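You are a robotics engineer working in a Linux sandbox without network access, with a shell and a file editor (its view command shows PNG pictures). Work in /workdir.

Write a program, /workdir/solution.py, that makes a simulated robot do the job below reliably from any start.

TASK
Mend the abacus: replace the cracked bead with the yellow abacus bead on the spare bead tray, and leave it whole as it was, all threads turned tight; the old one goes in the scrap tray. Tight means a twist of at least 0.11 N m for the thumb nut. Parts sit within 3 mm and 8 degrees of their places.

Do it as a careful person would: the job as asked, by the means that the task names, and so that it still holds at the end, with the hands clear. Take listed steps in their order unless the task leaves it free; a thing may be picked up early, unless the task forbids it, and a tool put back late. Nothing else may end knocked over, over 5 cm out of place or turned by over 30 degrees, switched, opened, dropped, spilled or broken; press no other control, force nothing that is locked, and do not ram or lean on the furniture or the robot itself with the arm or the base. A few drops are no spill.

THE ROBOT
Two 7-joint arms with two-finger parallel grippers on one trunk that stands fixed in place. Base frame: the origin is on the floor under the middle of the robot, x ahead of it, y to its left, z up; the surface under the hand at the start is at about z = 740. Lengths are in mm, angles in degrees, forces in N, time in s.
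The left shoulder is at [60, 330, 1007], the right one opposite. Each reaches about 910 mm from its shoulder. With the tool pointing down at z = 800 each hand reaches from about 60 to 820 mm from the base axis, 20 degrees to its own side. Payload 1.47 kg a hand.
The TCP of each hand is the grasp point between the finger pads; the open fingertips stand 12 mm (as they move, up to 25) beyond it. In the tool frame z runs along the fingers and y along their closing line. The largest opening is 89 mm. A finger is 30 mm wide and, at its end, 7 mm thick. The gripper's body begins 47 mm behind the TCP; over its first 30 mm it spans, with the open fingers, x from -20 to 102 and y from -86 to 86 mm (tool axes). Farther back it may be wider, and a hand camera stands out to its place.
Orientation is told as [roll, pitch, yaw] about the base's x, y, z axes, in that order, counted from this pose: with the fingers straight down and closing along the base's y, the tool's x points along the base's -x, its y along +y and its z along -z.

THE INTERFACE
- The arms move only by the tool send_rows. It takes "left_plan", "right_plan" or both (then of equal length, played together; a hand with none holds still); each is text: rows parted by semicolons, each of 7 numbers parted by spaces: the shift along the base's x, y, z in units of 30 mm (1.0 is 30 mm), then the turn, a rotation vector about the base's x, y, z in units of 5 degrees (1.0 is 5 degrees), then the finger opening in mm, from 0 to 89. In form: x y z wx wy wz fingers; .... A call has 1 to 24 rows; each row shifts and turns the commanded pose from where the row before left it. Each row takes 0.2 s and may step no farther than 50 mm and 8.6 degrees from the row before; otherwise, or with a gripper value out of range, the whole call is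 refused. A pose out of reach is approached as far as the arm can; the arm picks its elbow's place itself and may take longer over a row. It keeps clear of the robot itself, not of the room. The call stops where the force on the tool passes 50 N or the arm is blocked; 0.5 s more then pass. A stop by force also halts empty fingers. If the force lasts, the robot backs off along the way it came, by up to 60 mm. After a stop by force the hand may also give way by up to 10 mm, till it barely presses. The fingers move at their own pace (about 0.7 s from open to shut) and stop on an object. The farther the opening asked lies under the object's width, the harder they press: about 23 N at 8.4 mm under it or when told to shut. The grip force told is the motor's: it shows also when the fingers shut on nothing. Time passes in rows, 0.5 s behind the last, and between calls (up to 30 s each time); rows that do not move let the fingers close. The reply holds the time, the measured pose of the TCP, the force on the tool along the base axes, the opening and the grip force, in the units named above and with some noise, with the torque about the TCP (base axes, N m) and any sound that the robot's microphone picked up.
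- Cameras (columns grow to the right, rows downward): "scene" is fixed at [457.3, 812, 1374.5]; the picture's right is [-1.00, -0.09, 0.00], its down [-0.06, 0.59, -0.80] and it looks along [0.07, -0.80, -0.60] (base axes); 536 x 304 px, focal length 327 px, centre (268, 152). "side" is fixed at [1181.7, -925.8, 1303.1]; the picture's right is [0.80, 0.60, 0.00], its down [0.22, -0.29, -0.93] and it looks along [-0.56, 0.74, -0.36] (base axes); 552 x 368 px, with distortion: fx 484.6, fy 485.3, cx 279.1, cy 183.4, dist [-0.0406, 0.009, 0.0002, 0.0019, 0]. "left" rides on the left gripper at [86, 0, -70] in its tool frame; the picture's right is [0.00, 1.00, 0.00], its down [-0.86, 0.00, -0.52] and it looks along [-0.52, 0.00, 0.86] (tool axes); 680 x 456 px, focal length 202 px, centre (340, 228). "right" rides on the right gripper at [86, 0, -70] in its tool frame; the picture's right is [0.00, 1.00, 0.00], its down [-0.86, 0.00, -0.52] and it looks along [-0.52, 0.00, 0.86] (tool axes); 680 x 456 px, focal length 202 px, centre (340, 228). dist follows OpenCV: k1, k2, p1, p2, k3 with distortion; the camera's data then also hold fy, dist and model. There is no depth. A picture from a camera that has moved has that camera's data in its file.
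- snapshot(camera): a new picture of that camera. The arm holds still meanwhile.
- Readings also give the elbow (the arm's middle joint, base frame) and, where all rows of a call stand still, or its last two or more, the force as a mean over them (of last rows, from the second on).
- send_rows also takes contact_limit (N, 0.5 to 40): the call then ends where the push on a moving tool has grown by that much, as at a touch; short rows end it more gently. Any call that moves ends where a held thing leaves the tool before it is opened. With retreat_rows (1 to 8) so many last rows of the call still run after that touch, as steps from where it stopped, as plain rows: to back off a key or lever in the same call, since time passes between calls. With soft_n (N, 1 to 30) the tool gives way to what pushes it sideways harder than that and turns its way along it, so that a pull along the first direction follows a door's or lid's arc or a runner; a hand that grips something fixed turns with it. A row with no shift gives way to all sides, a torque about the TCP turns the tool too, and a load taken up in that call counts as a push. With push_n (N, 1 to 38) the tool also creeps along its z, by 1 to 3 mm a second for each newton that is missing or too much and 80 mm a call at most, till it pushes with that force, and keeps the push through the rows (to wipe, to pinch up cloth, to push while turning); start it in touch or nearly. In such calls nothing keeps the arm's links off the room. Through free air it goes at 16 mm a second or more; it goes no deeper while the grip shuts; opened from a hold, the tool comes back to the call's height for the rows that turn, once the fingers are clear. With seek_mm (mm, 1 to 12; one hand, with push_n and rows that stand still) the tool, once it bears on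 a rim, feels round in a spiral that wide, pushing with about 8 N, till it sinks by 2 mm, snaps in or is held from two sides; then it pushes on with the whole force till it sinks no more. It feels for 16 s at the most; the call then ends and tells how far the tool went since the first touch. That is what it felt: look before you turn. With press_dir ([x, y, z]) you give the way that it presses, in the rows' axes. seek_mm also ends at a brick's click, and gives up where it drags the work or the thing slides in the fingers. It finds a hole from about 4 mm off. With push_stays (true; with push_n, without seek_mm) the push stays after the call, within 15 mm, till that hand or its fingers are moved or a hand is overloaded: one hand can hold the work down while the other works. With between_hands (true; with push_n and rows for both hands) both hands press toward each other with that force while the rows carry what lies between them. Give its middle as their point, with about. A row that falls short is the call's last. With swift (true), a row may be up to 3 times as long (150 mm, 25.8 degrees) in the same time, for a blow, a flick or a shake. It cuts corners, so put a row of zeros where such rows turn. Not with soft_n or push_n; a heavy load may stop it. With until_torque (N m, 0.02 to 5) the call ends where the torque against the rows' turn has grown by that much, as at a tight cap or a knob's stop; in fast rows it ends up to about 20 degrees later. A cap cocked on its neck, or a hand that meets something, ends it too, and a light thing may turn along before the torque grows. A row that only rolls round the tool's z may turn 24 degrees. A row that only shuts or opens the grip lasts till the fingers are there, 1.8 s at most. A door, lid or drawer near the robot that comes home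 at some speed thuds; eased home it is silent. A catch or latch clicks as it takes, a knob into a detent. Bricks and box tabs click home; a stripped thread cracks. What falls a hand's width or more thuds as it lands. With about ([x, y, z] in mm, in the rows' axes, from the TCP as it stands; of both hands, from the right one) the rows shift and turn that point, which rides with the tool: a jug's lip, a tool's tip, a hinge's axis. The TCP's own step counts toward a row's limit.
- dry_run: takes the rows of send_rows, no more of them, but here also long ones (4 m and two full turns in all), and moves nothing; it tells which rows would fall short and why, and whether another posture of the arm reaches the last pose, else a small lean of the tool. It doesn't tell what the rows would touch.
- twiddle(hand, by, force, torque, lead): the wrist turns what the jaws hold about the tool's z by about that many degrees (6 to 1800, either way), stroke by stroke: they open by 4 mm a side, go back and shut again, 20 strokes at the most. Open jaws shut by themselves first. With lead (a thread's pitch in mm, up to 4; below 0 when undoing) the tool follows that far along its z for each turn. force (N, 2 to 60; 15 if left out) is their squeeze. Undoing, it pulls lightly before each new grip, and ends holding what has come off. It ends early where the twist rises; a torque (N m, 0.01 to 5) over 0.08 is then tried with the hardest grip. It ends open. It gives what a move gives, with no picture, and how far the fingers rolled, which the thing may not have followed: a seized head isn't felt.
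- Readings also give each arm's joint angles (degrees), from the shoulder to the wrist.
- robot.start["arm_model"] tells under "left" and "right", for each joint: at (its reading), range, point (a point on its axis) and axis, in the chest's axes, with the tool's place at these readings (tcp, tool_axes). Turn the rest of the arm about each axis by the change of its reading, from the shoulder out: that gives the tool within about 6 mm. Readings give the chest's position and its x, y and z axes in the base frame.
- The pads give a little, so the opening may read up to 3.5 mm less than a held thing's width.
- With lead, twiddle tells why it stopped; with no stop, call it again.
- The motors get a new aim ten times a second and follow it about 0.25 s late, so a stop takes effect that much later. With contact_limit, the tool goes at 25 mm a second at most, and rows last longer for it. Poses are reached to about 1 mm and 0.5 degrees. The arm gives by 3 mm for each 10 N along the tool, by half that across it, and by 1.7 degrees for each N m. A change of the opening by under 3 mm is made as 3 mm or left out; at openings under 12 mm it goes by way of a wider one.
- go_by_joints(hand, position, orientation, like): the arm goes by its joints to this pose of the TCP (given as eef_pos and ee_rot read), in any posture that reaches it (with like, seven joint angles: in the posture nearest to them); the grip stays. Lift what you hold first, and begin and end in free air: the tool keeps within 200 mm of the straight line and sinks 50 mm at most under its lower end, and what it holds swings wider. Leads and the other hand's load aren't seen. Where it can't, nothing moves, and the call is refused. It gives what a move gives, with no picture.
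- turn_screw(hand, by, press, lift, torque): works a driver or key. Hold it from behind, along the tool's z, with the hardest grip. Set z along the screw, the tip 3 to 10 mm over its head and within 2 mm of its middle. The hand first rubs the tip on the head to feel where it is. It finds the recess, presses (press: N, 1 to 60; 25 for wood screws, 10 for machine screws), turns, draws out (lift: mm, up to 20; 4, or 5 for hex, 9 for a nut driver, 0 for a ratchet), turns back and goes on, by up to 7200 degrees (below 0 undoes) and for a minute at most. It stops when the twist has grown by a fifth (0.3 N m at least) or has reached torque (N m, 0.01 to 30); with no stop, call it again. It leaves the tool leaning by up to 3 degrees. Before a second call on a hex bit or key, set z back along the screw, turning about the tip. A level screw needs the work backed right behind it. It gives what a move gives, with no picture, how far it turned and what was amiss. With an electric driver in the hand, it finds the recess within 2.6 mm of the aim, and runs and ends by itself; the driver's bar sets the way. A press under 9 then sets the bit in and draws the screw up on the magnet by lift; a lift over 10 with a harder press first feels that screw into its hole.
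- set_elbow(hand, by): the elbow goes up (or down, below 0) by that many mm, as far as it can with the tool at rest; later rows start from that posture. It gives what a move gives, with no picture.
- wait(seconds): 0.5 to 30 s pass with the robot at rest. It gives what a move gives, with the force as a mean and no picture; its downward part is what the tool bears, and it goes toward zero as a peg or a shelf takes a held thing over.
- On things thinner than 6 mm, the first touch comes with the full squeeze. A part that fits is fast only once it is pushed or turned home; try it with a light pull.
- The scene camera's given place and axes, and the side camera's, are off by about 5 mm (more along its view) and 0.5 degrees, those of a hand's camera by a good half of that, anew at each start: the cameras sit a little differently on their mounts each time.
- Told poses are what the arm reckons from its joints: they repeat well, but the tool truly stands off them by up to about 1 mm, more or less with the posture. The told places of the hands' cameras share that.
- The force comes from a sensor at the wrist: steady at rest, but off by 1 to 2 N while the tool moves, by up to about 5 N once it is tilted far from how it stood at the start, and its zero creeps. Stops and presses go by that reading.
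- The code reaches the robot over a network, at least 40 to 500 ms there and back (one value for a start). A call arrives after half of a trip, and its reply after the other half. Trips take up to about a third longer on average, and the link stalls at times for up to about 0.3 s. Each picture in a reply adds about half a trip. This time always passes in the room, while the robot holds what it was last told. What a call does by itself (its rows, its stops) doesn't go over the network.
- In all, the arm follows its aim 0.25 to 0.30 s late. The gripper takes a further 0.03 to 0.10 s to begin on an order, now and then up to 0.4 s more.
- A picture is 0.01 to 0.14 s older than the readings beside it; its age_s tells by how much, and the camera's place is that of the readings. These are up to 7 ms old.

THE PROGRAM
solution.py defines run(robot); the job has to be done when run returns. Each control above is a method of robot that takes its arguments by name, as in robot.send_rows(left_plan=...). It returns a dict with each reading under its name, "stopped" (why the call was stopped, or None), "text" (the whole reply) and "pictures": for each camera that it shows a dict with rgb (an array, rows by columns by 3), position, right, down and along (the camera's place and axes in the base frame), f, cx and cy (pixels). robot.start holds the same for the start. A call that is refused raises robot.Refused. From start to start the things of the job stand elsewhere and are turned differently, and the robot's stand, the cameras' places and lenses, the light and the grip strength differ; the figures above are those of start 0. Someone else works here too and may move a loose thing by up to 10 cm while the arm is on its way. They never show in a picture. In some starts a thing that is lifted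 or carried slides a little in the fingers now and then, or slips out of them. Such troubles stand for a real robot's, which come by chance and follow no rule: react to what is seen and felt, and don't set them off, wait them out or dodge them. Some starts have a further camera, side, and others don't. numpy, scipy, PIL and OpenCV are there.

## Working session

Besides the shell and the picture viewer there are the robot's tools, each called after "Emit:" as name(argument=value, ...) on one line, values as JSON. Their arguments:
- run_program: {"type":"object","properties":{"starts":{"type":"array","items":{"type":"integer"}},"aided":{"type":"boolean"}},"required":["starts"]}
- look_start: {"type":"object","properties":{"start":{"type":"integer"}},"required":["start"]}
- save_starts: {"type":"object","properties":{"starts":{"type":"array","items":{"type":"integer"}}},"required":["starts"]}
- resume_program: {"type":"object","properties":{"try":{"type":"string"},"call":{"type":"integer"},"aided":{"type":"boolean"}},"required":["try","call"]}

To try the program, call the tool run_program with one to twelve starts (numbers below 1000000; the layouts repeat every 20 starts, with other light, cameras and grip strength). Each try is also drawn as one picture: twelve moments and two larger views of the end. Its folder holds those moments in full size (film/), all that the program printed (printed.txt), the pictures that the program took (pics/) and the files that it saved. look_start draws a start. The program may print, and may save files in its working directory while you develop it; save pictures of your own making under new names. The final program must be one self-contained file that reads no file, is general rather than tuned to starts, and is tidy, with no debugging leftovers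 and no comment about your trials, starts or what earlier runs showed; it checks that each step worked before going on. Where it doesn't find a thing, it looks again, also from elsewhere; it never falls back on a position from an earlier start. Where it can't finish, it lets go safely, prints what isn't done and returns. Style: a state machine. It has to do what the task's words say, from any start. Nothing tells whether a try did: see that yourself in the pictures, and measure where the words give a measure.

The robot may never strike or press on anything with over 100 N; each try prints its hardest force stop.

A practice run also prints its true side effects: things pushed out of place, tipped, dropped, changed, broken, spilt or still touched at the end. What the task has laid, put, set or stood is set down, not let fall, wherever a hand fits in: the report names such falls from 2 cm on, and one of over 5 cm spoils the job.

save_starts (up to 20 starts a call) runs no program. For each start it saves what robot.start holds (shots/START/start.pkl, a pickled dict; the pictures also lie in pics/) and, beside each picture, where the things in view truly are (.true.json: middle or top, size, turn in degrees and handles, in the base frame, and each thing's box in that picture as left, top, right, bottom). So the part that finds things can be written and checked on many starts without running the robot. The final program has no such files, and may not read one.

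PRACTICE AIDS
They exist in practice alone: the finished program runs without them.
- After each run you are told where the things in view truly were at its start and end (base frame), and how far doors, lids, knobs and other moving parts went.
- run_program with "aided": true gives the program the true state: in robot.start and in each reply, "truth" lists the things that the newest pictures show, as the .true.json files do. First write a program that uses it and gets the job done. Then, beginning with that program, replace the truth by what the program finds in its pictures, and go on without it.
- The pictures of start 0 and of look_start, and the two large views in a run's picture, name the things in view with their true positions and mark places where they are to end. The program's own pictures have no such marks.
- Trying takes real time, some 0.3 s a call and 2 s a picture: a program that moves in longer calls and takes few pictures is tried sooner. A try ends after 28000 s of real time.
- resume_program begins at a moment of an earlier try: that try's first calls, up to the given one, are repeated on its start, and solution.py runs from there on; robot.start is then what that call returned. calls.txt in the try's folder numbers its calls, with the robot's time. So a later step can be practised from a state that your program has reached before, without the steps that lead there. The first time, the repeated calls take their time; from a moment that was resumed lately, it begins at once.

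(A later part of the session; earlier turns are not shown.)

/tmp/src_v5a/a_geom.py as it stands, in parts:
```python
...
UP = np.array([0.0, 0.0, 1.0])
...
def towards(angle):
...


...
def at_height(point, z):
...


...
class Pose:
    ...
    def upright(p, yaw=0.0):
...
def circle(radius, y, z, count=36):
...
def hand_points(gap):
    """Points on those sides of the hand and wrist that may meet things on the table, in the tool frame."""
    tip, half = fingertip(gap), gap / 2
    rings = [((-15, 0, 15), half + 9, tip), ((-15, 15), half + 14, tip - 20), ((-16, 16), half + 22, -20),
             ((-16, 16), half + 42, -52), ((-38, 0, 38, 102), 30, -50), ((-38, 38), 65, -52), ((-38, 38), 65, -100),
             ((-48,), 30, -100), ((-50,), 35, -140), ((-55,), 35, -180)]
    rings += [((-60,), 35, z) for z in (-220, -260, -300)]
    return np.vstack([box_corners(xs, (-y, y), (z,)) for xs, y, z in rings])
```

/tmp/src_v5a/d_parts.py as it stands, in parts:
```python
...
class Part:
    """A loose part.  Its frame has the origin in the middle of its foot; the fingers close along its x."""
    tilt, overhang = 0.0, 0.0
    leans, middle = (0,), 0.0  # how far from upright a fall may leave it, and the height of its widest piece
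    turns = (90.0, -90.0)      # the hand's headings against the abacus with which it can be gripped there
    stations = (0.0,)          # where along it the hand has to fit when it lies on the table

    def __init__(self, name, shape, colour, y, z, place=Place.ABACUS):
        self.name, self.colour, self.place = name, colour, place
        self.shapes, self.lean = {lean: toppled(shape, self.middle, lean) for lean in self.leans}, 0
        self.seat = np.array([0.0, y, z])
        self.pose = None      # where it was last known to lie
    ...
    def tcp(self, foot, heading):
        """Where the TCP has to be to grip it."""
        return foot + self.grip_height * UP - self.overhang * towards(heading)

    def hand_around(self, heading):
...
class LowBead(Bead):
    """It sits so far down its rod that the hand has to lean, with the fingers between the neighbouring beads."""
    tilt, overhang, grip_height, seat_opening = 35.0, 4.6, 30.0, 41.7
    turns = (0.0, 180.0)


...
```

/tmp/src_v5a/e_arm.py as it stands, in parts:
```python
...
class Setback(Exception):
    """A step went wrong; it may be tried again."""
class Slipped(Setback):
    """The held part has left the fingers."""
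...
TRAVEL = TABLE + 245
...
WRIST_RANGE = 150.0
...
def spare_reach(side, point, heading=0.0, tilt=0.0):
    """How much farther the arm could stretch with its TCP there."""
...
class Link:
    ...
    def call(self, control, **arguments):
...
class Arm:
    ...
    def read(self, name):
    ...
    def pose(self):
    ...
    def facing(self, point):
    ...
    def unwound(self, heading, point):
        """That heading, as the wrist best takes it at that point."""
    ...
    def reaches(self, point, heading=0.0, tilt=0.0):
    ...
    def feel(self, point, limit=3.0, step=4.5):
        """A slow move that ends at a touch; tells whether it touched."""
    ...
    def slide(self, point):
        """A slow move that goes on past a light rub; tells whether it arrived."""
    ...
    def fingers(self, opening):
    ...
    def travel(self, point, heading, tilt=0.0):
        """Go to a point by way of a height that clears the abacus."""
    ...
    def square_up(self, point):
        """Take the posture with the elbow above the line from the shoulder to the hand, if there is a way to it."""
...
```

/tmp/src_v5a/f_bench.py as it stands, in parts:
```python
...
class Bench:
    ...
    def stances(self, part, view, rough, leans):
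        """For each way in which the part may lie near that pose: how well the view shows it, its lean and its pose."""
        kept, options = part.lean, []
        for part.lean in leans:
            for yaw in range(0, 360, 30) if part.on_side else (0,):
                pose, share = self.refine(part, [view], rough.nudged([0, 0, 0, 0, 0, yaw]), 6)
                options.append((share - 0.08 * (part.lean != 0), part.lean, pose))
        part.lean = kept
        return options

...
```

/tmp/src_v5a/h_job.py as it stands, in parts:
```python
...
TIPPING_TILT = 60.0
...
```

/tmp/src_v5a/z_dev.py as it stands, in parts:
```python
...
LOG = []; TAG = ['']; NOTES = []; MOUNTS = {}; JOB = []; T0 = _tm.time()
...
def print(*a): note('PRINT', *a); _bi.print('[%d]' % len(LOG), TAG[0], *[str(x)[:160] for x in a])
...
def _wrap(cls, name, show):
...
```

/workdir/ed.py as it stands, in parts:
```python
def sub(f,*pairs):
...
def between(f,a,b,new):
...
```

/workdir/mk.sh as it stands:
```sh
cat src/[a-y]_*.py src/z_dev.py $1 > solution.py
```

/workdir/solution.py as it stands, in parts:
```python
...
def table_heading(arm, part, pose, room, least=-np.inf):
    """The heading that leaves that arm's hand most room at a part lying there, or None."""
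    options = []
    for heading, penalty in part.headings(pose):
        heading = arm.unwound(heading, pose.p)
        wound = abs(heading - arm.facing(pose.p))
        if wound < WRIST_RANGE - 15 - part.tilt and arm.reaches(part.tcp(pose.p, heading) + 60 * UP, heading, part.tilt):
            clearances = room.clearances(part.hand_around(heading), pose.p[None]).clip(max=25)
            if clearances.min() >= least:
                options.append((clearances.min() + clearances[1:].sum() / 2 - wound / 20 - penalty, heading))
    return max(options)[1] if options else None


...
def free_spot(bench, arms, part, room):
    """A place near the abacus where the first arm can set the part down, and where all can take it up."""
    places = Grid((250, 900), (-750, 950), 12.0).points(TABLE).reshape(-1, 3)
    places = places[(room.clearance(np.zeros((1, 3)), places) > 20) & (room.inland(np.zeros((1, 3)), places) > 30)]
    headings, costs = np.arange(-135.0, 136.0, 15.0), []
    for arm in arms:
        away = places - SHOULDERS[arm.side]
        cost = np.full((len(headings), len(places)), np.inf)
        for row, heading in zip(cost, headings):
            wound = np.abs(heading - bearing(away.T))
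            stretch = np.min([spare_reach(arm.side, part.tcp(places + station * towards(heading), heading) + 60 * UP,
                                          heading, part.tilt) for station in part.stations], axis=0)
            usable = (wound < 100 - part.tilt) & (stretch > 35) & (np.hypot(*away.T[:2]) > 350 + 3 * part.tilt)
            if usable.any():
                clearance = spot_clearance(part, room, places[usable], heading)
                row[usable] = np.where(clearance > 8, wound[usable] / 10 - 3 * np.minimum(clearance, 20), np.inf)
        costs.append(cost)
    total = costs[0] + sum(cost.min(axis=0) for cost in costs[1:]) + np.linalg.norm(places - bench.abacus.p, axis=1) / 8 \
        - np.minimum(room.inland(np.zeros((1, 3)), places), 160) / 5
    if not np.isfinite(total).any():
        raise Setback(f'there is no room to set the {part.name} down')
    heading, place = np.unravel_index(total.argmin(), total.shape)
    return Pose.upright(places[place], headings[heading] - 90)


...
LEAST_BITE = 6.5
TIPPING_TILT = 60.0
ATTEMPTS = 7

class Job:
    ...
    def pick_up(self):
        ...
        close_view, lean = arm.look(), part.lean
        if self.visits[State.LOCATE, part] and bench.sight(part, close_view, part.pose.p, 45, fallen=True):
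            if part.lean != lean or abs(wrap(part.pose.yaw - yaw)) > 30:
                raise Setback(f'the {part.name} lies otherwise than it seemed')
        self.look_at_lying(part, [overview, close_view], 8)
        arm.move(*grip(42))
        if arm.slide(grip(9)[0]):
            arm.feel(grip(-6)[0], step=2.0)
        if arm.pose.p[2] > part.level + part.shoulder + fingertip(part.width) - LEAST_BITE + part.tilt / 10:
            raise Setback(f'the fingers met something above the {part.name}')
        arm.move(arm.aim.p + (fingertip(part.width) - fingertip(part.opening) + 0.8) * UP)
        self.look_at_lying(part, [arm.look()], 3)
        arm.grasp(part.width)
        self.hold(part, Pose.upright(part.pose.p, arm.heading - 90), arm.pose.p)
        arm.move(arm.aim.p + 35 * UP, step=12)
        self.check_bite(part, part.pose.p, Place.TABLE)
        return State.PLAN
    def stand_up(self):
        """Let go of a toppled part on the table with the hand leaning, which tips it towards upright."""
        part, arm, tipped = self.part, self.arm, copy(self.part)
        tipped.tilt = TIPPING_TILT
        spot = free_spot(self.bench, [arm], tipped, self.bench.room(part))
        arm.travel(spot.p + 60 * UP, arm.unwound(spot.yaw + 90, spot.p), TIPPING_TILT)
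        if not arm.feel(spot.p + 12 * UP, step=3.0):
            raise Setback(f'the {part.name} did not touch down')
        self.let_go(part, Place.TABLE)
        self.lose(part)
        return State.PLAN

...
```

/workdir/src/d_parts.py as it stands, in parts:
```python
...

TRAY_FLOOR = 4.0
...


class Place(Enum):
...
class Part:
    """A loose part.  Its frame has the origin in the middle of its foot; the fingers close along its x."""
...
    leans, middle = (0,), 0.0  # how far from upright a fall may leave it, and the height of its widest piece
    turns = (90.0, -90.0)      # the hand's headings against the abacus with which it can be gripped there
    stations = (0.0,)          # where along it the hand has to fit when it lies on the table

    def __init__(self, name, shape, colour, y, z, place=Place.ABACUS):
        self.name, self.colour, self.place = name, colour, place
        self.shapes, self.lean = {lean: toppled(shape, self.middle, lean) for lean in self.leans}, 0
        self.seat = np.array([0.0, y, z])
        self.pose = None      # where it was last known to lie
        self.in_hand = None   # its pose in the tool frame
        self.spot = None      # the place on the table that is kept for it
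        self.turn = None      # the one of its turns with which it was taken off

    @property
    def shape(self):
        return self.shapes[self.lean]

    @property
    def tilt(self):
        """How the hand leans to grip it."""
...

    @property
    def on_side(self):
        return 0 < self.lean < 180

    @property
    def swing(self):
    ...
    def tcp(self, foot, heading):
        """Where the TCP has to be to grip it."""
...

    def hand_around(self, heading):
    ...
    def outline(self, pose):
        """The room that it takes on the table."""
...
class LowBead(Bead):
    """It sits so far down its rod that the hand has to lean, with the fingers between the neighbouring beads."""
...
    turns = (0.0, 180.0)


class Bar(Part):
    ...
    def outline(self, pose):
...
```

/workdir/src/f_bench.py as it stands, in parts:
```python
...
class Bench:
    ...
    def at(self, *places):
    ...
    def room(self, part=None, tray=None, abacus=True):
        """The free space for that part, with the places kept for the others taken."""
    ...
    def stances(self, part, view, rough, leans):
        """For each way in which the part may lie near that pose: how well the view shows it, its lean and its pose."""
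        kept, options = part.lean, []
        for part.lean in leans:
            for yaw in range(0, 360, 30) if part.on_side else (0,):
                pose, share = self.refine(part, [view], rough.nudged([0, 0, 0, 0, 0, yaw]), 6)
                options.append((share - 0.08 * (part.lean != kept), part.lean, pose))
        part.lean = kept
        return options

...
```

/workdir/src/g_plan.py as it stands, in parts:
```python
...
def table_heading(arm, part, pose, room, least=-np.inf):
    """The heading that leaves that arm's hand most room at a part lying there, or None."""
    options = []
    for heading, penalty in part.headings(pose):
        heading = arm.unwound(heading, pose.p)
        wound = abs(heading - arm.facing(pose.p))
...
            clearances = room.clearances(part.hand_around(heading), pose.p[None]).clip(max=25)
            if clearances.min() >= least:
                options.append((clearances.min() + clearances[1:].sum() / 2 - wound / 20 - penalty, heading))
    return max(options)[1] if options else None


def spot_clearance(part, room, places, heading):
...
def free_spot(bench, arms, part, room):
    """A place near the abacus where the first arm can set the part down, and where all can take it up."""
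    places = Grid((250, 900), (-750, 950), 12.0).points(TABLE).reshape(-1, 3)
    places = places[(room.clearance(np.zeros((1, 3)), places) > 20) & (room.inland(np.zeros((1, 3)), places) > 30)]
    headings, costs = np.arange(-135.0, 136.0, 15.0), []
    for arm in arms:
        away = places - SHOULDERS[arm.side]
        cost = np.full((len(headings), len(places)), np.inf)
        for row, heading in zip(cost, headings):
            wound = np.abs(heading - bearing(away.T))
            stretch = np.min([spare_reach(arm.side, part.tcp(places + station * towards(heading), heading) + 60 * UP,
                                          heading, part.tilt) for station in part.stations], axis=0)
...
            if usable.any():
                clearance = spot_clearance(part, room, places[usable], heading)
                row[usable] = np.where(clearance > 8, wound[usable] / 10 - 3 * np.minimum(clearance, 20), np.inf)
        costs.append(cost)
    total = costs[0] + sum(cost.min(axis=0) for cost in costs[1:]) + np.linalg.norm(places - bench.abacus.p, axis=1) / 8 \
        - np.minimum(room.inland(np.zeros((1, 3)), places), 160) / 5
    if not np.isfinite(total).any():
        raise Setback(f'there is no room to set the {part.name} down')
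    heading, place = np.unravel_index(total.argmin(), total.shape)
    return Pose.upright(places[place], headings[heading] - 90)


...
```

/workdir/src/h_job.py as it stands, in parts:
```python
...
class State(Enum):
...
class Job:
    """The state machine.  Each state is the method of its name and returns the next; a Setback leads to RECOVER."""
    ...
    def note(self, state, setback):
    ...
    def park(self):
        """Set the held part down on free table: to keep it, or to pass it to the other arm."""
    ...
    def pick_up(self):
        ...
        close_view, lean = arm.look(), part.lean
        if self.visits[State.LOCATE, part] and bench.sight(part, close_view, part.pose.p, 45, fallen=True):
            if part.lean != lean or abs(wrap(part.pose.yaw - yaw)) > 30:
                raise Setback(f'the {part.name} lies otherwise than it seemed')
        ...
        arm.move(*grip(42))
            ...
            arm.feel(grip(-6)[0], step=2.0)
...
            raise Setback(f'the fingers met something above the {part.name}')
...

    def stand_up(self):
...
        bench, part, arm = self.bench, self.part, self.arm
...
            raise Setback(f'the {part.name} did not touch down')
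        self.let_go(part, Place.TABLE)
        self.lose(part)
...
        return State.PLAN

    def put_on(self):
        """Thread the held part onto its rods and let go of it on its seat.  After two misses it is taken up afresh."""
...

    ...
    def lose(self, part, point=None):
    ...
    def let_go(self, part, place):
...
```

```bash
cd /workdir; cp -r src /tmp/src_v5a; cat > /tmp/e.py <<'EOF'
from ed import *
sub('d_parts.py',
"""TRAY_FLOOR = 4.0
""", """TRAY_FLOOR = 4.0
FORWARD_TILT, BACKWARD_TILT = 35.0, -30.0
""",
"""    tilt, overhang = 0.0, 0.0
""", """    upright_tilt = 0.0
""",
"""    @property
    def on_side(self):""", """    @property
    def tilt(self):
        \"\"\"How the hand leans to grip it.\"\"\"
        return BACKWARD_TILT if self.lean else self.upright_tilt

    @property
    def on_side(self):""",
"""        return foot + self.grip_height * UP - self.overhang * towards(heading)
""", """        return foot + (30 * UP - np.copysign(4.6, self.tilt) * towards(heading) if self.tilt else self.grip_height * UP)
""",
"""    tilt, overhang, grip_height, seat_opening = 35.0, 4.6, 30.0, 41.7
""", """    upright_tilt, seat_opening = FORWARD_TILT, 41.7
""")
sub('g_plan.py',
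"""        if wound < WRIST_RANGE - 15 - part.tilt and arm.reaches(part.tcp(pose.p, heading) + 60 * UP, heading, part.tilt):
""", """        above = part.tcp(pose.p, heading) + 60 * UP
        if wound < WRIST_RANGE - 15 - max(part.tilt, 0) and arm.reaches(above, heading, part.tilt):
""",
"(wound < 100 - part.tilt)", "(wound < 100 - abs(part.tilt))")
sub('f_bench.py',
"share - 0.08 * (part.lean != 0)", "share - 0.08 * (part.lean != kept)")
sub('h_job.py',
"TIPPING_TILT = 60.0\n", "",
"LEAST_BITE + part.tilt / 10:", "LEAST_BITE + abs(part.tilt) / 10:")
between('h_job.py', "    def stand_up(self):", "    def put_on(self):", '''    def stand_up(self):
        """Let go of a toppled part with the hand leaning as for a yellow bead, which tips it towards upright."""
        bench, part, arm = self.bench, self.part, self.arm
        spot = free_spot(bench, [arm], bench.spare, bench.room(part))
        arm.travel(spot.p + 75 * UP, arm.unwound(spot.yaw + 90, spot.p), FORWARD_TILT)
        if not arm.feel(spot.p + 15 * UP, step=3.0):
            raise Setback(f'the {part.name} did not touch down')
        self.let_go(part, Place.TABLE)
        self.lose(part)
        self.visits[State.PICK_UP, part] = 0
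        return State.PLAN

''')
EOF
python3 /tmp/e.py; grep -n "tilt" src/d_parts.py src/f_bench.py src/g_plan.py src/h_job.py | cut -c1-170; grep -n "copy(" src/*.py
```

```text
src/d_parts.py:15:    upright_tilt = 0.0
src/d_parts.py:34:    def tilt(self):
src/d_parts.py:36:        return BACKWARD_TILT if self.lean else self.upright_tilt
src/d_parts.py:59:        return (fingertip(self.width) - self.in_hand(self.shoulder * UP)[2]) / np.cos(np.radians(self.tilt))
src/d_parts.py:66:        return foot + (30 * UP - np.copysign(4.6, self.tilt) * towards(heading) if self.tilt else self.grip_height * UP)
src/d_parts.py:70:        return np.vstack([Pose(self.tcp(station * towards(heading), heading), tool_axes(heading, self.tilt))(
src/d_parts.py:114:    upright_tilt, seat_opening = FORWARD_TILT, 41.7
src/f_bench.py:81:        pose, doubt = view.tool * part.in_hand, (1, 2 if part.tilt else 0.5, 4, 1 + part.swing, 0, part.swing / 4)
src/g_plan.py:11:        if wound < WRIST_RANGE - 15 - part.tilt and arm.reaches(part.tcp(foot, heading), heading, part.tilt):
src/g_plan.py:23:        if wound < WRIST_RANGE - 15 - max(part.tilt, 0) and arm.reaches(above, heading, part.tilt):
src/g_plan.py:47:                                          heading, part.tilt) for station in part.stations], axis=0)
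src/g_plan.py:48:            usable = (wound < 100 - abs(part.tilt)) & (stretch > 35) & (np.hypot(*away.T[:2]) > 350 + 3 * part.tilt)
src/g_plan.py:62:    """The TCP, heading and tilt that stand the held part upright at foot, turned as that heading means it to be."""
src/g_plan.py:64:    tilt = np.degrees(np.arctan2(up[0], -up[2]))
src/g_plan.py:65:    heading += wrap(heading - 90 - Pose(foot, tool_axes(heading, tilt) @ part.in_hand.R).yaw, 180)
src/g_plan.py:66:    return foot - tool_axes(heading, tilt) @ part.in_hand.p, heading, tilt
src/h_job.py:167:                                                    part.spot.yaw + 90, part.tilt):
src/h_job.py:170:            self.watch(arm.look_over(part.spot.p, heading, part.tilt))
src/h_job.py:224:        overview = arm.look_over(part.pose.p, heading_of(arm), part.tilt)
src/h_job.py:232:        grip = lambda up: (part.tcp(part.pose.p, heading) + up * UP, heading + wrap(part.pose.yaw - yaw), part.tilt)
src/h_job.py:242:        if arm.pose.p[2] > part.level + part.shoulder + fingertip(part.width) - LEAST_BITE + abs(part.tilt) / 10:
src/h_job.py:273:        point, heading_now, tilt = over_seat(CLEAR_OF_RODS + 18)
src/h_job.py:275:        aside = -60 * towards(heading_now) if part.tilt else 45 * towards(nearer_side)
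src/h_job.py:276:        self.look_at_abacus(arm.look_from(point + aside, heading_now, tilt))
src/h_job.py:326:        if arm.aim.p[2] < top - 3 and not arm.slide(arm.within_reach(at_height(arm.aim.p, top), arm.heading, arm.tilt)):
src/h_job.py:396:        views += [arm.look_from(at_height(place, z), facing + swing, tilt)
src/h_job.py:397:                  for swing, z, tilt in ((-125, 1000, 0), (-45, 985, 35), (45, 985, 0), (125, 1000, 0))]
src/h_job.py:455:        foot, heading, tilt = bench.seat(part), arm.heading, arm.tilt
src/h_job.py:456:        for swing, lean in ((heading - arm.facing(foot), tilt), (0, 30), (-50, 30), (50, 30)):
src/h_job.py:495:        grip = lambda height: (part.tcp(bench.seat(part, height), heading), heading + wrap(bench.abacus.yaw - yaw), part.tilt)
src/h_job.py:497:        self.look_at_abacus(arm.look_from(grip(above + 20)[0] - 2 * part.tilt * towards(heading), heading, part.tilt))
src/h_job.py:543:        point, heading, tilt = tool_for(part, foot, heading)
src/h_job.py:544:        arm.travel(point + 45 * UP, heading, tilt)
src/h_job.py:621:        self.use(self.choose(lambda arm: all(arm.reaches(place, arm.facing(place), handle.tilt) for place in places)))
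src/a_geom.py:95:        solid, normals = copy(self), self.planes[:, :3] @ pose.R.T
src/z_dev.py:14:        b = JOB[0].bench; P = lambda p: None if p is None else (p.p.copy(), p.R.copy())
src/z_dev.py:15:        bench = dict(abacus=P(b.abacus), tray=b.scrap_tray, parts=[(p.place.name, P(p.pose), P(p.in_hand), p.seat.copy(), P(p.spot)) for p in b.parts])
```

```bash
cd /workdir; cat > /tmp/e.py <<'EOF'
from ed import *
sub('a_geom.py',
"""             ((-48,), 30, -100), ((-50,), 35, -140), ((-55,), 35, -180)]
    rings += [((-60,), 35, z) for z in (-220, -260, -300)]
""", """             ((-48,), 30, -100), ((-50, 50), 35, -140), ((-55, 55), 35, -180)]
    rings += [((-60, 60), 35, z) for z in (-220, -260, -300)]
""")
EOF
python3 /tmp/e.py
cat > x3.py <<'EOF'
_plan = Job.plan; _n = [0, 0]; _rs = np.random.RandomState(int(_tm.time() * 1000) % 100000)
def _far_spot(self, part, tilt):
    t = copy(part); t.lean = 0; t.upright_tilt = max(tilt, 35.0); room = self.bench.room(part)
    ab = self.bench.abacus; side = towards(self.arm.facing(ab.p) + 90)
    out = [other.outline(other.pose) for other in self.bench.at(Place.TABLE) if other is not part] + [self.bench.scrap_tray + circle(60, 0, 0, 12)]
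    out.append(np.array([ab.p + a * towards(self.arm.facing(ab.p)) + b * side for a in (0, 500) for b in (-220, 220)]))
    room = self.bench.map.room(ab, out, None)
    return free_spot(self.bench, [self.arm], t, room), t, room
def _topple(self):
    bench, arm, nut, spare = self.bench, self.arm, self.bench.nut, self.bench.spare
    if self.abacus_lost or bench.scrap_tray is None or spare.pose is None: return _plan(self)
    if _n[1] < 3:
        self.part = spare
        if spare.place is Place.UNKNOWN: return State.LOCATE
        if spare.place is Place.TABLE:
            if _n[1] == 0: _n[1] = 1; spare.upright_tilt = -30.0
            return State.PICK_UP
        if spare.lean: note('LEAN', spare.lean); return State.STAND_UP
        if _n[1] == 1:
            _n[1] = 2; del spare.upright_tilt
            spot, t, room = _far_spot(self, spare, 55.0)
            arm.travel(at_height(spot.p, TRAVEL), arm.unwound(spot.yaw + 90, spot.p), 55.0); arm.feel(spot.p + 12 * UP)
            self.let_go(spare, Place.TABLE); self.lose(spare); arm.square_up(spot.p); note('ON RIM')
            return State.PLAN
        print('spare upright in hand', dict((s.name, c) for (s, p), c in self.visits.items() if s.name in ('PICK_UP', 'STAND_UP', 'LOCATE')))
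        _n[1] = 3; self.visits.clear()
        return State.PARK
    if nut.place is Place.ABACUS: return _plan(self)
    self.part = nut
    if nut.place is Place.UNKNOWN: return State.LOCATE
    if nut.place is Place.TABLE: return State.PICK_UP
    if nut.lean: note('LEAN', nut.lean); return State.STAND_UP
    print('upright in hand', _n[0], dict((s.name, c) for (s, p), c in self.visits.items() if s.name in ('PICK_UP', 'STAND_UP', 'LOCATE')))
    _n[0] += 1; self.visits.clear(); nut.spot = None
    if _n[0] > 3 or len(LOG) > 420: self.park(); return State.DONE
    bench.rail.spot = bench.beam.spot = None
    t = copy(nut); t.upright_tilt = 35.0; room = bench.room(nut); spot = free_spot(bench, [arm], t, room)
    for _ in range(200):
        t.upright_tilt = _rs.choice([-35.0, 40.0]); hd = arm.facing(spot.p) + _rs.uniform(-70, 70)
        if spot_clearance(t, room, spot.p[None], hd)[0] > 8 and spare_reach(arm.side, spot.p + 60 * UP, hd, t.tilt) > 30: break
    arm.travel(spot.p + 48 * UP, hd, t.tilt); arm.fingers(44); self.link.call('wait', seconds=1); note('DROP', t.tilt, hd - arm.facing(spot.p))
    raise Slipped('practice drop')
Job.plan = _topple
_wrap(Bench, 'stances', lambda b, a, r: '%s %s' % (a[2].p, {l: round(max(o[0] for o in r if o[1] == l), 2) for l in a[3]}))
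_wrap(Arm, 'travel', lambda m, a, r: len(a) > 2 and abs(a[2]) > 29 and 'tilt %.0f joints %s' % (a[2], m.read('joint angles')))
EOF
sh mk.sh x3.py; python3 -c "import solution"
```

```text
(no output)
```

Emit:
run_program(starts=[7,8,13,10])

```text
start 7: the program ran to its end; ended at 236 s after 138 calls; force stops 0; side effects: none; picture: runs/024_start7/film.png
truly, at the start (base frame, mm): abacus base middle [545.0, -53.0, 830.0], turned -157.0 degrees; blue abacus bead middle [591.0, -34.0, 773.0], turned -157.0 degrees; blue abacus bead middle [591.0, -34.0, 791.0], turned -157.0 degrees; blue abacus bead middle [591.0, -34.0, 809.0], turned -157.0 degrees; blue abacus bead middle [591.0, -34.0, 827.0], turned -157.0 degrees; yellow abacus bead middle [545.0, -53.0, 773.0], turned -157.0 degrees; yellow abacus bead middle [545.0, -53.0, 791.0], turned -157.0 degrees; yellow abacus bead middle [545.0, -53.0, 809.0], turned -157.0 degrees; yellow abacus bead middle [585.0, 300.0, 753.0], turned -76.0 degrees; green abacus bead middle [498.0, -72.0, 773.0], turned -157.0 degrees; green abacus bead middle [498.0, -72.0, 791.0], turned -157.0 degrees; green abacus bead middle [498.0, -72.0, 809.0], turned -157.0 degrees; green abacus bead middle [498.0, -72.0, 827.0], turned -157.0 degrees; abacus beam middle [545.0, -53.0, 860.0], turned -157.0 degrees; red abacus bead middle [591.0, -34.0, 875.0], turned -157.0 degrees; red abacus bead middle [545.0, -53.0, 875.0], turned -157.0 degrees
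truly, at the end (base frame, mm): abacus base middle [545.0, -54.0, 830.0], turned -158.0 degrees; blue abacus bead middle [591.0, -35.0, 773.0], turned -158.0 degrees; blue abacus bead middle [591.0, -35.0, 791.0], turned -158.0 degrees; blue abacus bead middle [591.0, -35.0, 809.0], turned -158.0 degrees; blue abacus bead middle [591.0, -35.0, 827.0], turned -158.0 degrees; yellow abacus bead middle [545.0, -54.0, 773.0], turned -158.0 degrees; yellow abacus bead middle [545.0, -54.0, 791.0], turned -158.0 degrees; yellow abacus bead middle [545.0, -54.0, 809.0], turned -158.0 degrees; yellow abacus bead middle [613.0, 100.0, 757.0], turned 30.0 degrees; green abacus bead middle [499.0, -73.0, 773.0], turned -158.0 degrees; green abacus bead middle [499.0, -73.0, 791.0], turned -158.0 degrees; green abacus bead middle [499.0, -73.0, 809.0], turned -158.0 degrees; green abacus bead middle [499.0, -73.0, 827.0], turned -158.0 degrees; abacus beam middle [545.0, -55.0, 860.0], turned -158.0 degrees; red abacus bead middle [592.0, -36.0, 875.0], turned -158.0 degrees; red abacus bead middle [545.0, -55.0, 875.0], turned -158.0 degrees
[87] pick_up:spare bead pick_up: the fingers met something above the spare bead
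[92] pick_up:spare bead pick_up: the spare bead is no longer there
[105] pick_up:spare bead pick_up: the fingers met something above the spare bead
[117] pick_up:spare bead pick_up: the fingers met something above the spare bead
[122] pick_up:spare bead pick_up: the spare bead is no longer there
[135] pick_up:spare bead pick_up: the fingers met something above the spare bead
[138] recover: Not done: the cracked bead is not in its place; the spare bead is not in its place
calls 138 clock 235.9 wall 490

start 8: the program ran to its end; ended at 224 s after 117 calls; force stops 0; side effects: none; picture: runs/024_start8/film.png
truly, at the start (base frame, mm): abacus base middle [573.0, 40.0, 830.0], turned -118.0 degrees; blue abacus bead middle [596.0, 84.0, 773.0], turned -118.0 degrees; blue abacus bead middle [596.0, 84.0, 791.0], turned -118.0 degrees; blue abacus bead middle [596.0, 84.0, 809.0], turned -118.0 degrees; blue abacus bead middle [596.0, 84.0, 827.0], turned -118.0 degrees; yellow abacus bead middle [573.0, 40.0, 773.0], turned -118.0 degrees; yellow abacus bead middle [573.0, 40.0, 791.0], turned -118.0 degrees; yellow abacus bead middle [573.0, 40.0, 809.0], turned -118.0 degrees; yellow abacus bead middle [576.0, 379.0, 753.0], turned -63.0 degrees; green abacus bead middle [549.0, -4.0, 773.0], turned -118.0 degrees; green abacus bead middle [549.0, -4.0, 791.0], turned -118.0 degrees; green abacus bead middle [549.0, -4.0, 809.0], turned -118.0 degrees; green abacus bead middle [549.0, -4.0, 827.0], turned -118.0 degrees; abacus beam middle [573.0, 40.0, 860.0], turned -118.0 degrees; red abacus bead middle [596.0, 84.0, 875.0], turned -118.0 degrees; red abacus bead middle [573.0, 40.0, 875.0], turned -118.0 degrees
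truly, at the end (base frame, mm): abacus base middle [573.0, 40.0, 830.0], turned -118.0 degrees; blue abacus bead middle [596.0, 84.0, 773.0], turned -118.0 degrees; blue abacus bead middle [596.0, 84.0, 791.0], turned -118.0 degrees; blue abacus bead middle [596.0, 84.0, 809.0], turned -118.0 degrees; blue abacus bead middle [596.0, 84.0, 827.0], turned -118.0 degrees; yellow abacus bead middle [573.0, 40.0, 773.0], turned -118.0 degrees; yellow abacus bead middle [573.0, 40.0, 791.0], turned -118.0 degrees; yellow abacus bead middle [573.0, 40.0, 809.0], turned -118.0 degrees; yellow abacus bead middle [735.0, 284.0, 757.0], turned -105.0 degrees; green abacus bead middle [549.0, -4.0, 773.0], turned -118.0 degrees; green abacus bead middle [549.0, -4.0, 791.0], turned -118.0 degrees; green abacus bead middle [549.0, -4.0, 809.0], turned -118.0 degrees; green abacus bead middle [549.0, -4.0, 827.0], turned -118.0 degrees; abacus beam middle [573.0, 40.0, 860.0], turned -118.0 degrees; red abacus bead middle [596.0, 84.0, 875.0], turned -118.0 degrees; red abacus bead middle [573.0, 40.0, 875.0], turned -118.0 degrees
[36] pick_up:spare bead pick_up: the spare bead has moved
[49] pick_up:spare bead pick_up: the spare bead has moved
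[62] pick_up:spare bead pick_up: the spare bead has moved
[75] pick_up:spare bead pick_up: the spare bead has moved
[88] pick_up:spare bead pick_up: the spare bead has moved
[117] pick_up:spare bead pick_up: neither arm reaches there
[117] recover: Not done: the cracked bead is not in its place; the spare bead is not in its place
calls 117 clock 223.4 wall 253

start 13: the program ran to its end; ended at 92 s after 52 calls; force stops 0; side effects: none; picture: runs/024_start13/film.png
truly, at the start (base frame, mm): abacus base middle [627.0, -65.0, 830.0], turned -62.0 degrees; blue abacus bead middle [603.0, -21.0, 773.0], turned -62.0 degrees; blue abacus bead middle [603.0, -21.0, 791.0], turned -62.0 degrees; blue abacus bead middle [603.0, -21.0, 809.0], turned -62.0 degrees; blue abacus bead middle [603.0, -21.0, 827.0], turned -62.0 degrees; yellow abacus bead middle [627.0, -65.0, 773.0], turned -62.0 degrees; yellow abacus bead middle [627.0, -65.0, 791.0], turned -62.0 degrees; yellow abacus bead middle [627.0, -65.0, 809.0], turned -62.0 degrees; yellow abacus bead middle [700.0, 299.0, 753.0], turned -97.0 degrees; green abacus bead middle [650.0, -109.0, 773.0], turned -62.0 degrees; green abacus bead middle [650.0, -109.0, 791.0], turned -62.0 degrees; green abacus bead middle [650.0, -109.0, 809.0], turned -62.0 degrees; green abacus bead middle [650.0, -109.0, 827.0], turned -62.0 degrees; abacus beam middle [627.0, -65.0, 860.0], turned -62.0 degrees; red abacus bead middle [603.0, -21.0, 875.0], turned -62.0 degrees; red abacus bead middle [627.0, -65.0, 875.0], turned -62.0 degrees
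truly, at the end (base frame, mm): abacus base middle [627.0, -65.0, 830.0], turned -62.0 degrees; blue abacus bead middle [603.0, -21.0, 773.0], turned -62.0 degrees; blue abacus bead middle [603.0, -21.0, 791.0], turned -62.0 degrees; blue abacus bead middle [603.0, -21.0, 809.0], turned -62.0 degrees; blue abacus bead middle [603.0, -21.0, 827.0], turned -62.0 degrees; yellow abacus bead middle [627.0, -65.0, 773.0], turned -62.0 degrees; yellow abacus bead middle [627.0, -65.0, 791.0], turned -62.0 degrees; yellow abacus bead middle [627.0, -65.0, 809.0], turned -62.0 degrees; yellow abacus bead middle [820.0, 154.0, 757.0], turned -121.0 degrees; green abacus bead middle [650.0, -109.0, 773.0], turned -62.0 degrees; green abacus bead middle [650.0, -109.0, 791.0], turned -62.0 degrees; green abacus bead middle [650.0, -109.0, 809.0], turned -62.0 degrees; green abacus bead middle [650.0, -109.0, 827.0], turned -62.0 degrees; abacus beam middle [627.0, -65.0, 860.0], turned -62.0 degrees; red abacus bead middle [603.0, -21.0, 875.0], turned -62.0 degrees; red abacus bead middle [627.0, -65.0, 875.0], turned -62.0 degrees
[52] pick_up:spare bead pick_up: neither arm reaches there
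[52] pick_up:spare bead pick_up: neither arm reaches there
[52] pick_up:spare bead pick_up: neither arm reaches there
[52] pick_up:spare bead pick_up: neither arm reaches there
[52] pick_up:spare bead pick_up: neither arm reaches there
[52] pick_up:spare bead pick_up: neither arm reaches there
[52] recover: Not done: the cracked bead is not in its place; the spare bead is not in its place
calls 52 clock 91.8 wall 113

start 10: the program ran to its end; ended at 180 s after 103 calls; force stops 0; side effects: none; picture: runs/024_start10/film.png
truly, at the start (base frame, mm): abacus base middle [492.0, -8.0, 830.0], turned -101.0 degrees; blue abacus bead middle [501.0, 41.0, 773.0], turned -101.0 degrees; blue abacus bead middle [501.0, 41.0, 791.0], turned -101.0 degrees; blue abacus bead middle [501.0, 41.0, 809.0], turned -101.0 degrees; blue abacus bead middle [501.0, 41.0, 827.0], turned -101.0 degrees; yellow abacus bead middle [492.0, -8.0, 773.0], turned -101.0 degrees; yellow abacus bead middle [492.0, -8.0, 791.0], turned -101.0 degrees; yellow abacus bead middle [492.0, -8.0, 809.0], turned -101.0 degrees; yellow abacus bead middle [487.0, 381.0, 753.0], turned -104.0 degrees; green abacus bead middle [482.0, -57.0, 773.0], turned -101.0 degrees; green abacus bead middle [482.0, -57.0, 791.0], turned -101.0 degrees; green abacus bead middle [482.0, -57.0, 809.0], turned -101.0 degrees; green abacus bead middle [482.0, -57.0, 827.0], turned -101.0 degrees; abacus beam middle [492.0, -8.0, 860.0], turned -101.0 degrees; red abacus bead middle [501.0, 41.0, 875.0], turned -101.0 degrees; red abacus bead middle [492.0, -8.0, 875.0], turned -101.0 degrees
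truly, at the end (base frame, mm): abacus base middle [492.0, -8.0, 830.0], turned -101.0 degrees; blue abacus bead middle [501.0, 41.0, 773.0], turned -101.0 degrees; blue abacus bead middle [501.0, 41.0, 791.0], turned -101.0 degrees; blue abacus bead middle [501.0, 41.0, 809.0], turned -101.0 degrees; blue abacus bead middle [501.0, 41.0, 827.0], turned -101.0 degrees; yellow abacus bead middle [492.0, -8.0, 773.0], turned -101.0 degrees; yellow abacus bead middle [492.0, -8.0, 791.0], turned -101.0 degrees; yellow abacus bead middle [492.0, -8.0, 809.0], turned -101.0 degrees; yellow abacus bead middle [667.0, 243.0, 757.0], turned -89.0 degrees; green abacus bead middle [482.0, -57.0, 773.0], turned -101.0 degrees; green abacus bead middle [482.0, -57.0, 791.0], turned -101.0 degrees; green abacus bead middle [482.0, -57.0, 809.0], turned -101.0 degrees; green abacus bead middle [482.0, -57.0, 827.0], turned -101.0 degrees; abacus beam middle [492.0, -8.0, 860.0], turned -101.0 degrees; red abacus bead middle [501.0, 41.0, 875.0], turned -101.0 degrees; red abacus bead middle [492.0, -8.0, 875.0], turned -101.0 degrees
[35] pick_up:spare bead pick_up: the spare bead has moved
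[48] pick_up:spare bead pick_up: the spare bead has moved
[61] pick_up:spare bead pick_up: the spare bead has moved
[74] pick_up:spare bead pick_up: the spare bead has moved
[103] pick_up:spare bead pick_up: neither arm reaches there
[103] pick_up:spare bead pick_up: neither arm reaches there
[103] recover: Not done: the cracked bead is not in its place; the spare bead is not in its place
calls 103 clock 179.3 wall 210
```

```bash
cd /workdir; awk -F'[][ ]' '$2>=14 && $2<=62' runs/024_start8/notes.txt | cut -c1-190; echo; awk -F'[][ ]' '$2>=36 && $2<=100' runs/024_start7/notes.txt | cut -c1-190
```

```text
[14 27s]    sight_scrap_tray [ 520.7 -212.4  740. ]
[14 27s]    sight_scrap_tray [ 520.3 -211.7  740. ]
[14 27s]    refine spare bead [574.5 379.2 744. ] 0.0 s0.97
[14 27s]    stances [574.1 381.4 744. ] {0: np.float64(0.97)}
[14 27s]    calibrate_camera ('left', [-2.54, 0.88, 0.25, 0.19, 0.02, -0.27], array([571.2,  39.8, 739.4]))
[17 36s]    sight_scrap_tray [ 525.  -206.8  740. ]
[23 46s] == pick_up:spare bead left wall 54
[26 51s]    square_up SQUARE [ 0.3 11.1  0.  86.5 -0.2 82.4  0.2]
[27 53s]    travel tilt -30 joints [  7.1  43.7   2.3  51.6 -19.8 109.2 -38.4]
[28 53s]    refine spare bead [575.3 377.1 744. ] 0.0 s0.93
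[28 53s]    stances [575.5 378.2 744. ] {0: np.float64(0.93)}
[30 57s]    travel tilt -30 joints [  0.8  39.9   0.5  82.1 -14.1  85.3 -23.9]
[31 57s]    refine spare bead [574.9 378.1 743.9] 0.0 s0.98
[33 61s]    feel False to [578.8 375.8 782.9] at [579.1 376.8 783.8] F[-0.1  0.1  0.3]
[34 63s]    feel True to [578.8 375.8 767.9] at [579.1 376.6 770.9] F[-0.8 -0.6  1.8]
[36 64s]    refine spare bead [574.1 378.7 744. ] 0.0 s0.42
[36 64s] PRINT pick_up: the spare bead has moved
[36 64s] == recover:spare bead left wall 75
[38 75s]    feel False to [578.8 377.1 962. ] at [578.9 377.1 963. ] F[-0.2  0.2  0. ]
[39 76s] == pick_up:spare bead left wall 84
[40 78s]    travel tilt -30 joints [  4.9  47.5   0.2  44.4 -14.  115.1 -28. ]
[41 78s]    refine spare bead [575.3 377.5 743.9] 0.0 s0.90
[41 78s]    stances [573.9 377.1 743.9] {0: np.float64(0.9)}
[43 81s]    travel tilt -30 joints [  1.1  39.7   0.5  82.4 -14.3  84.9 -24.1]
[44 81s]    refine spare bead [575.1 377.9 744.2] 0.0 s0.96
[46 85s]    feel False to [579.1 375.6 783.2] at [578.8 375.4 782.9] F[-0.2  0.1  0. ]
[47 88s]    feel True to [579.1 375.6 768.2] at [578.6 375.4 770.8] F[-0.1  0.   0.7]
[49 89s]    refine spare bead [573.8 378.7 744.3] 0.0 s0.44
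[49 89s] PRINT pick_up: the spare bead has moved
[49 89s] == recover:spare bead left wall 100
[51 100s]    feel False to [578.6 375.3 962. ] at [578.8 375.  963. ] F[-0.3  0.2 -0.3]
[52 101s] == pick_up:spare bead left wall 110
[53 102s]    travel tilt -30 joints [  4.8  47.5   0.1  44.2 -13.5 115.2 -27.7]
[54 102s]    refine spare bead [575.2 377.3 744.2] 0.0 s0.93
[54 102s]    stances [574.1 378.9 744.2] {0: np.float64(0.93)}
[56 106s]    travel tilt -30 joints [  1.2  39.8   0.3  82.1 -14.3  85.3 -24.1]
[57 106s]    refine spare bead [575.  377.8 744.2] 0.0 s0.98
[59 110s]    feel False to [579.  375.5 783.2] at [579.  375.6 783.2] F[-0.3  0.2  0.1]
[60 113s]    feel True to [579.  375.5 768.2] at [579.  375.5 770.8] F[-0.5  0.2  0.5]
[62 114s]    refine spare bead [574.2 378.5 744.2] 0.0 s0.50
[62 114s] PRINT pick_up: the spare bead has moved
[62 114s] == recover:spare bead left wall 125

[37 58s]    refine spare bead [585.6 299.8 744.3] 0.0 s0.75
[40 61s]    measure_held [11.8 -0.  27.4] [ 0.2  0.4 -0.2] bite 10 s0.69
[42 66s]    travel tilt 55 joints [  -1.9    4.4   15.4  123.7   78.4   36.5 -107.9]
[45 78s]    feel True to [598. 114. 752.] at [598.8 114.4 766.8] F[-0.8 -0.3  0.4]
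[47 81s]    feel False to [598.8 114.3 788.8] at [598.5 114.2 788.3] F[-0.4 -0.5 -0.1]
[50 87s]    square_up SQUARE [19.8 14.7  2.4 81.5 -0.6 83.8  0.5]
[50 87s] ON RIM
[50 87s] == locate:spare bead left wall 112
[53 89s]    refine spare bead [611.3 105.3 740. ] -150.3 s0.43
[53 89s]    refine spare bead [613.7 100.7 740. ] -150.0 s0.95
[53 89s]    refine spare bead [613.  100.4 740. ] 20.0 s0.89
[53 89s]    refine spare bead [613.7 100.7 740. ] 30.0 s0.95
[53 89s]    refine spare bead [613.  100.4 740. ] -160.0 s0.89
[53 89s]    stances [614.3 100.  740. ] {0: np.float64(0.43), 90: np.float64(0.87)}
[53 89s] == pick_up:spare bead left wall 116
[56 98s]    square_up SQUARE [30.6  9.9 -0.9 88.   0.2 81.9 -0.2]
[58 100s]    measure_abacus True [542.2 -51.8 739.6] -66.8 s0.86
[61 106s]    travel tilt 35 joints [ 41.9   3.6  -4.4 118.6 -41.7  43.   80.1]
[66 113s]    sight_scrap_tray [ 570.5 -312.   740. ]
[66 113s]    calibrate_camera ('right', [2.13, -0.55, -3.44, 0.36, -0.15, 0.37], array([544.4, -52.1, 739.8]))
[71 124s]    sight_scrap_tray [ 576.3 -309.8  740. ]
[73 126s]    sight_scrap_tray [ 573.3 -300.7  740. ]
[75 129s]    sight_scrap_tray [ 574.7 -294.1  740. ]
[78 134s]    square_up SQUARE [31.8 28.   0.6 62.3 -0.3 89.7  0.1]
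[79 138s]    travel tilt -30 joints [22.7 50.7 -2.5 43.2 31.5 91.2 80.5]
[80 138s]    stances [610.7 109.7 740. ] {90: np.float64(0.8)}
[82 141s]    travel tilt -30 joints [28.2 63.3  0.  45.4 30.4 78.1 73.4]
[83 141s]    refine spare bead [599.7 119.5 740. ] -143.3 s0.45
[83 141s]    stances [603.2 114.3 740. ] {0: np.float64(0.37), 90: np.float64(0.25)}
[83 141s]    refine spare bead [612.9 100.8 740. ] -150.4 s0.84
[85 144s]    feel True to [615.7  97.1 779. ] at [615.6  97.4 803.6] F[-0.1  0.4 -0.4]
[86 145s]    feel True to [615.7  97.1 779. ] at [616.2  97.6 800.8] F[ 0.   1.5 -0.1]
[87 146s]    feel True to [615.7  97.1 779. ] at [616.9  97.2 799.9] F[0.  1.3 0.3]
[87 146s] PRINT pick_up: the fingers met something above the spare bead
[87 146s] == recover:spare bead right wall 216
[89 155s]    feel False to [612.2  93.6 962. ] at [612.2  93.  962. ] F[-0.2  0.4 -0.6]
[90 156s] == pick_up:spare bead right wall 237
[91 158s]    travel tilt -30 joints [21.8 50.  -0.4 44.9 30.4 89.5 80.6]
[92 158s]    stances [609.9 109.8 740. ] {90: np.float64(0.68)}
[92 158s] PRINT pick_up: the spare bead is no longer there
[92 158s] == recover:spare bead right wall 239
[92 158s] == locate:spare bead right wall 239
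[95 162s]    refine spare bead [612.7 101.2 740. ] -148.6 s1.00
[95 162s]    refine spare bead [612.7 101.2 740. ] 31.4 s1.00
[95 162s]    stances [612.5 101.5 740. ] {0: np.float64(0.33), 90: np.float64(0.92)}
[95 162s] == pick_up:spare bead right wall 245
[97 168s]    travel tilt -30 joints [21.3 51.5  0.8 41.9 29.  92.1 80.1]
[98 168s]    refine spare bead [612.6 101.3 740. ] -149.0 s1.00
[98 168s]    refine spare bead [612.5 101.6 740. ] 22.1 s0.92
[98 168s]    refine spare bead [612.6 101.3 740. ] 31.0 s1.00
[98 168s]    refine spare bead [612.5 101.6 740. ] -157.9 s0.92
[98 168s]    stances [609.7 108.2 740. ] {90: np.float64(1.0)}
[100 171s]    travel tilt -30 joints [28.7 58.3 -0.5 54.9 32.4 71.4 75.5]
```

```bash
cd /workdir; cp -r src /tmp/src_v5b; cp /tmp/src_v5a/*.py src/; cat > /tmp/e.py <<'EOF'
from ed import *
sub('a_geom.py',
"""    rings += [((-60,), 35, z) for z in (-220, -260, -300)]
""", """    rings += [((-60,), 35, z) for z in (-220, -260, -300)] + [((0,), y, z) for y in (70, 150) for z in (-220, -300, -380)]
""",
"those sides of the hand and wrist that", "those sides of the hand, wrist and forearm that")
sub('f_bench.py',
"share - 0.08 * (part.lean != 0)", "share - 0.08 * (part.lean != kept)")
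sub('h_job.py',
"""        arm.travel(spot.p + 60 * UP, arm.unwound(spot.yaw + 90, spot.p), TIPPING_TILT)
        if not arm.feel(spot.p + 12 * UP, step=3.0):
            raise Setback(f'the {part.name} did not touch down')
        self.let_go(part, Place.TABLE)
        self.lose(part)
""", """        arm.travel(at_height(spot.p, TRAVEL), arm.unwound(spot.yaw + 90, spot.p), TIPPING_TILT)
        if not arm.slide(spot.p + 45 * UP) or not arm.feel(spot.p + 12 * UP, step=3.0):
            raise Setback(f'the {part.name} did not touch down')
        self.let_go(part, Place.TABLE)
        self.lose(part)
        arm.square_up(spot.p)
        self.visits[State.PICK_UP, part] = 0
""")
EOF
python3 /tmp/e.py
cat > x3.py <<'EOF'
_plan = Job.plan; _n = [0, 0]; _rs = np.random.RandomState(int(_tm.time() * 1000) % 100000)
_lying = Job.look_at_lying
def _lenient(self, part, views, reach):
    if part.tilt >= 0 or views[1:]: _lying(self, part, views, reach)
Job.look_at_lying = _lenient
def _topple(self):
    bench, arm, nut, spare = self.bench, self.arm, self.bench.nut, self.bench.spare
    if self.abacus_lost or bench.scrap_tray is None or spare.pose is None: return _plan(self)
    if _n[1] < 3:
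        self.part = spare
        if spare.place is Place.UNKNOWN: return State.LOCATE
        if spare.place is Place.TABLE:
            if _n[1] == 0: _n[1] = 1; spare.tilt = -28.0; spare.overhang = -4.6
            return State.PICK_UP
        if spare.lean: note('LEAN', spare.lean); return State.STAND_UP
        if _n[1] == 1:
            _n[1] = 2; del spare.tilt, spare.overhang
            t = copy(spare); t.tilt = 57.0; spot = free_spot(bench, [arm], t, bench.room(spare))
            arm.travel(at_height(spot.p, TRAVEL), arm.unwound(spot.yaw + 90, spot.p), 57.0); arm.feel(spot.p + 12 * UP)
            self.let_go(spare, Place.TABLE); self.lose(spare); arm.square_up(spot.p); note('ON RIM')
            return State.PLAN
        print('spare upright in hand', dict((s.name, c) for (s, p), c in self.visits.items() if s.name in ('PICK_UP', 'STAND_UP', 'LOCATE')))
        _n[1] = 3; self.visits.clear()
        return State.PARK
    if nut.place is Place.ABACUS: return _plan(self)
    self.part = nut
    if nut.place is Place.UNKNOWN: return State.LOCATE
    if nut.place is Place.TABLE: return State.PICK_UP
    if nut.lean: note('LEAN', nut.lean); return State.STAND_UP
    print('upright in hand', _n[0], dict((s.name, c) for (s, p), c in self.visits.items() if s.name in ('PICK_UP', 'STAND_UP', 'LOCATE')))
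    _n[0] += 1; self.visits.clear(); nut.spot = None
    if _n[0] > 3 or len(LOG) > 420: self.park(); return State.DONE
    bench.rail.spot = bench.beam.spot = None
    t = copy(nut); t.tilt = 35.0; room = bench.room(nut); spot = free_spot(bench, [arm], t, room)
    for _ in range(200):
        t.tilt = _rs.choice([-35.0, 40.0]); hd = arm.facing(spot.p) + _rs.uniform(-70, 70)
        if spot_clearance(t, room, spot.p[None], hd)[0] > 8 and spare_reach(arm.side, spot.p + 60 * UP, hd, t.tilt) > 30: break
    arm.travel(spot.p + 48 * UP, hd, t.tilt); arm.fingers(44); self.link.call('wait', seconds=1); note('DROP', t.tilt, hd - arm.facing(spot.p))
    raise Slipped('practice drop')
Job.plan = _topple
_wrap(Bench, 'stances', lambda b, a, r: '%s %s' % (a[2].p, {l: round(float(max(o[0] for o in r if o[1] == l)), 2) for l in a[3]}))
_wrap(Arm, 'slide', lambda m, a, r: abs(m.tilt) > 50 and 'tilt %.0f joints %s' % (m.tilt, m.read('joint angles')))
EOF
grep -n "tilt\|overhang" src/d_parts.py
```

```text
14:    tilt, overhang = 0.0, 0.0
53:        return (fingertip(self.width) - self.in_hand(self.shoulder * UP)[2]) / np.cos(np.radians(self.tilt))
60:        return foot + self.grip_height * UP - self.overhang * towards(heading)
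64:        return np.vstack([Pose(self.tcp(station * towards(heading), heading), tool_axes(heading, self.tilt))(
108:    tilt, overhang, grip_height, seat_opening = 35.0, 4.6, 30.0, 41.7
```

```bash
cd /workdir; sh mk.sh x3.py; python3 -c "import solution"
```

```text
(no output)
```

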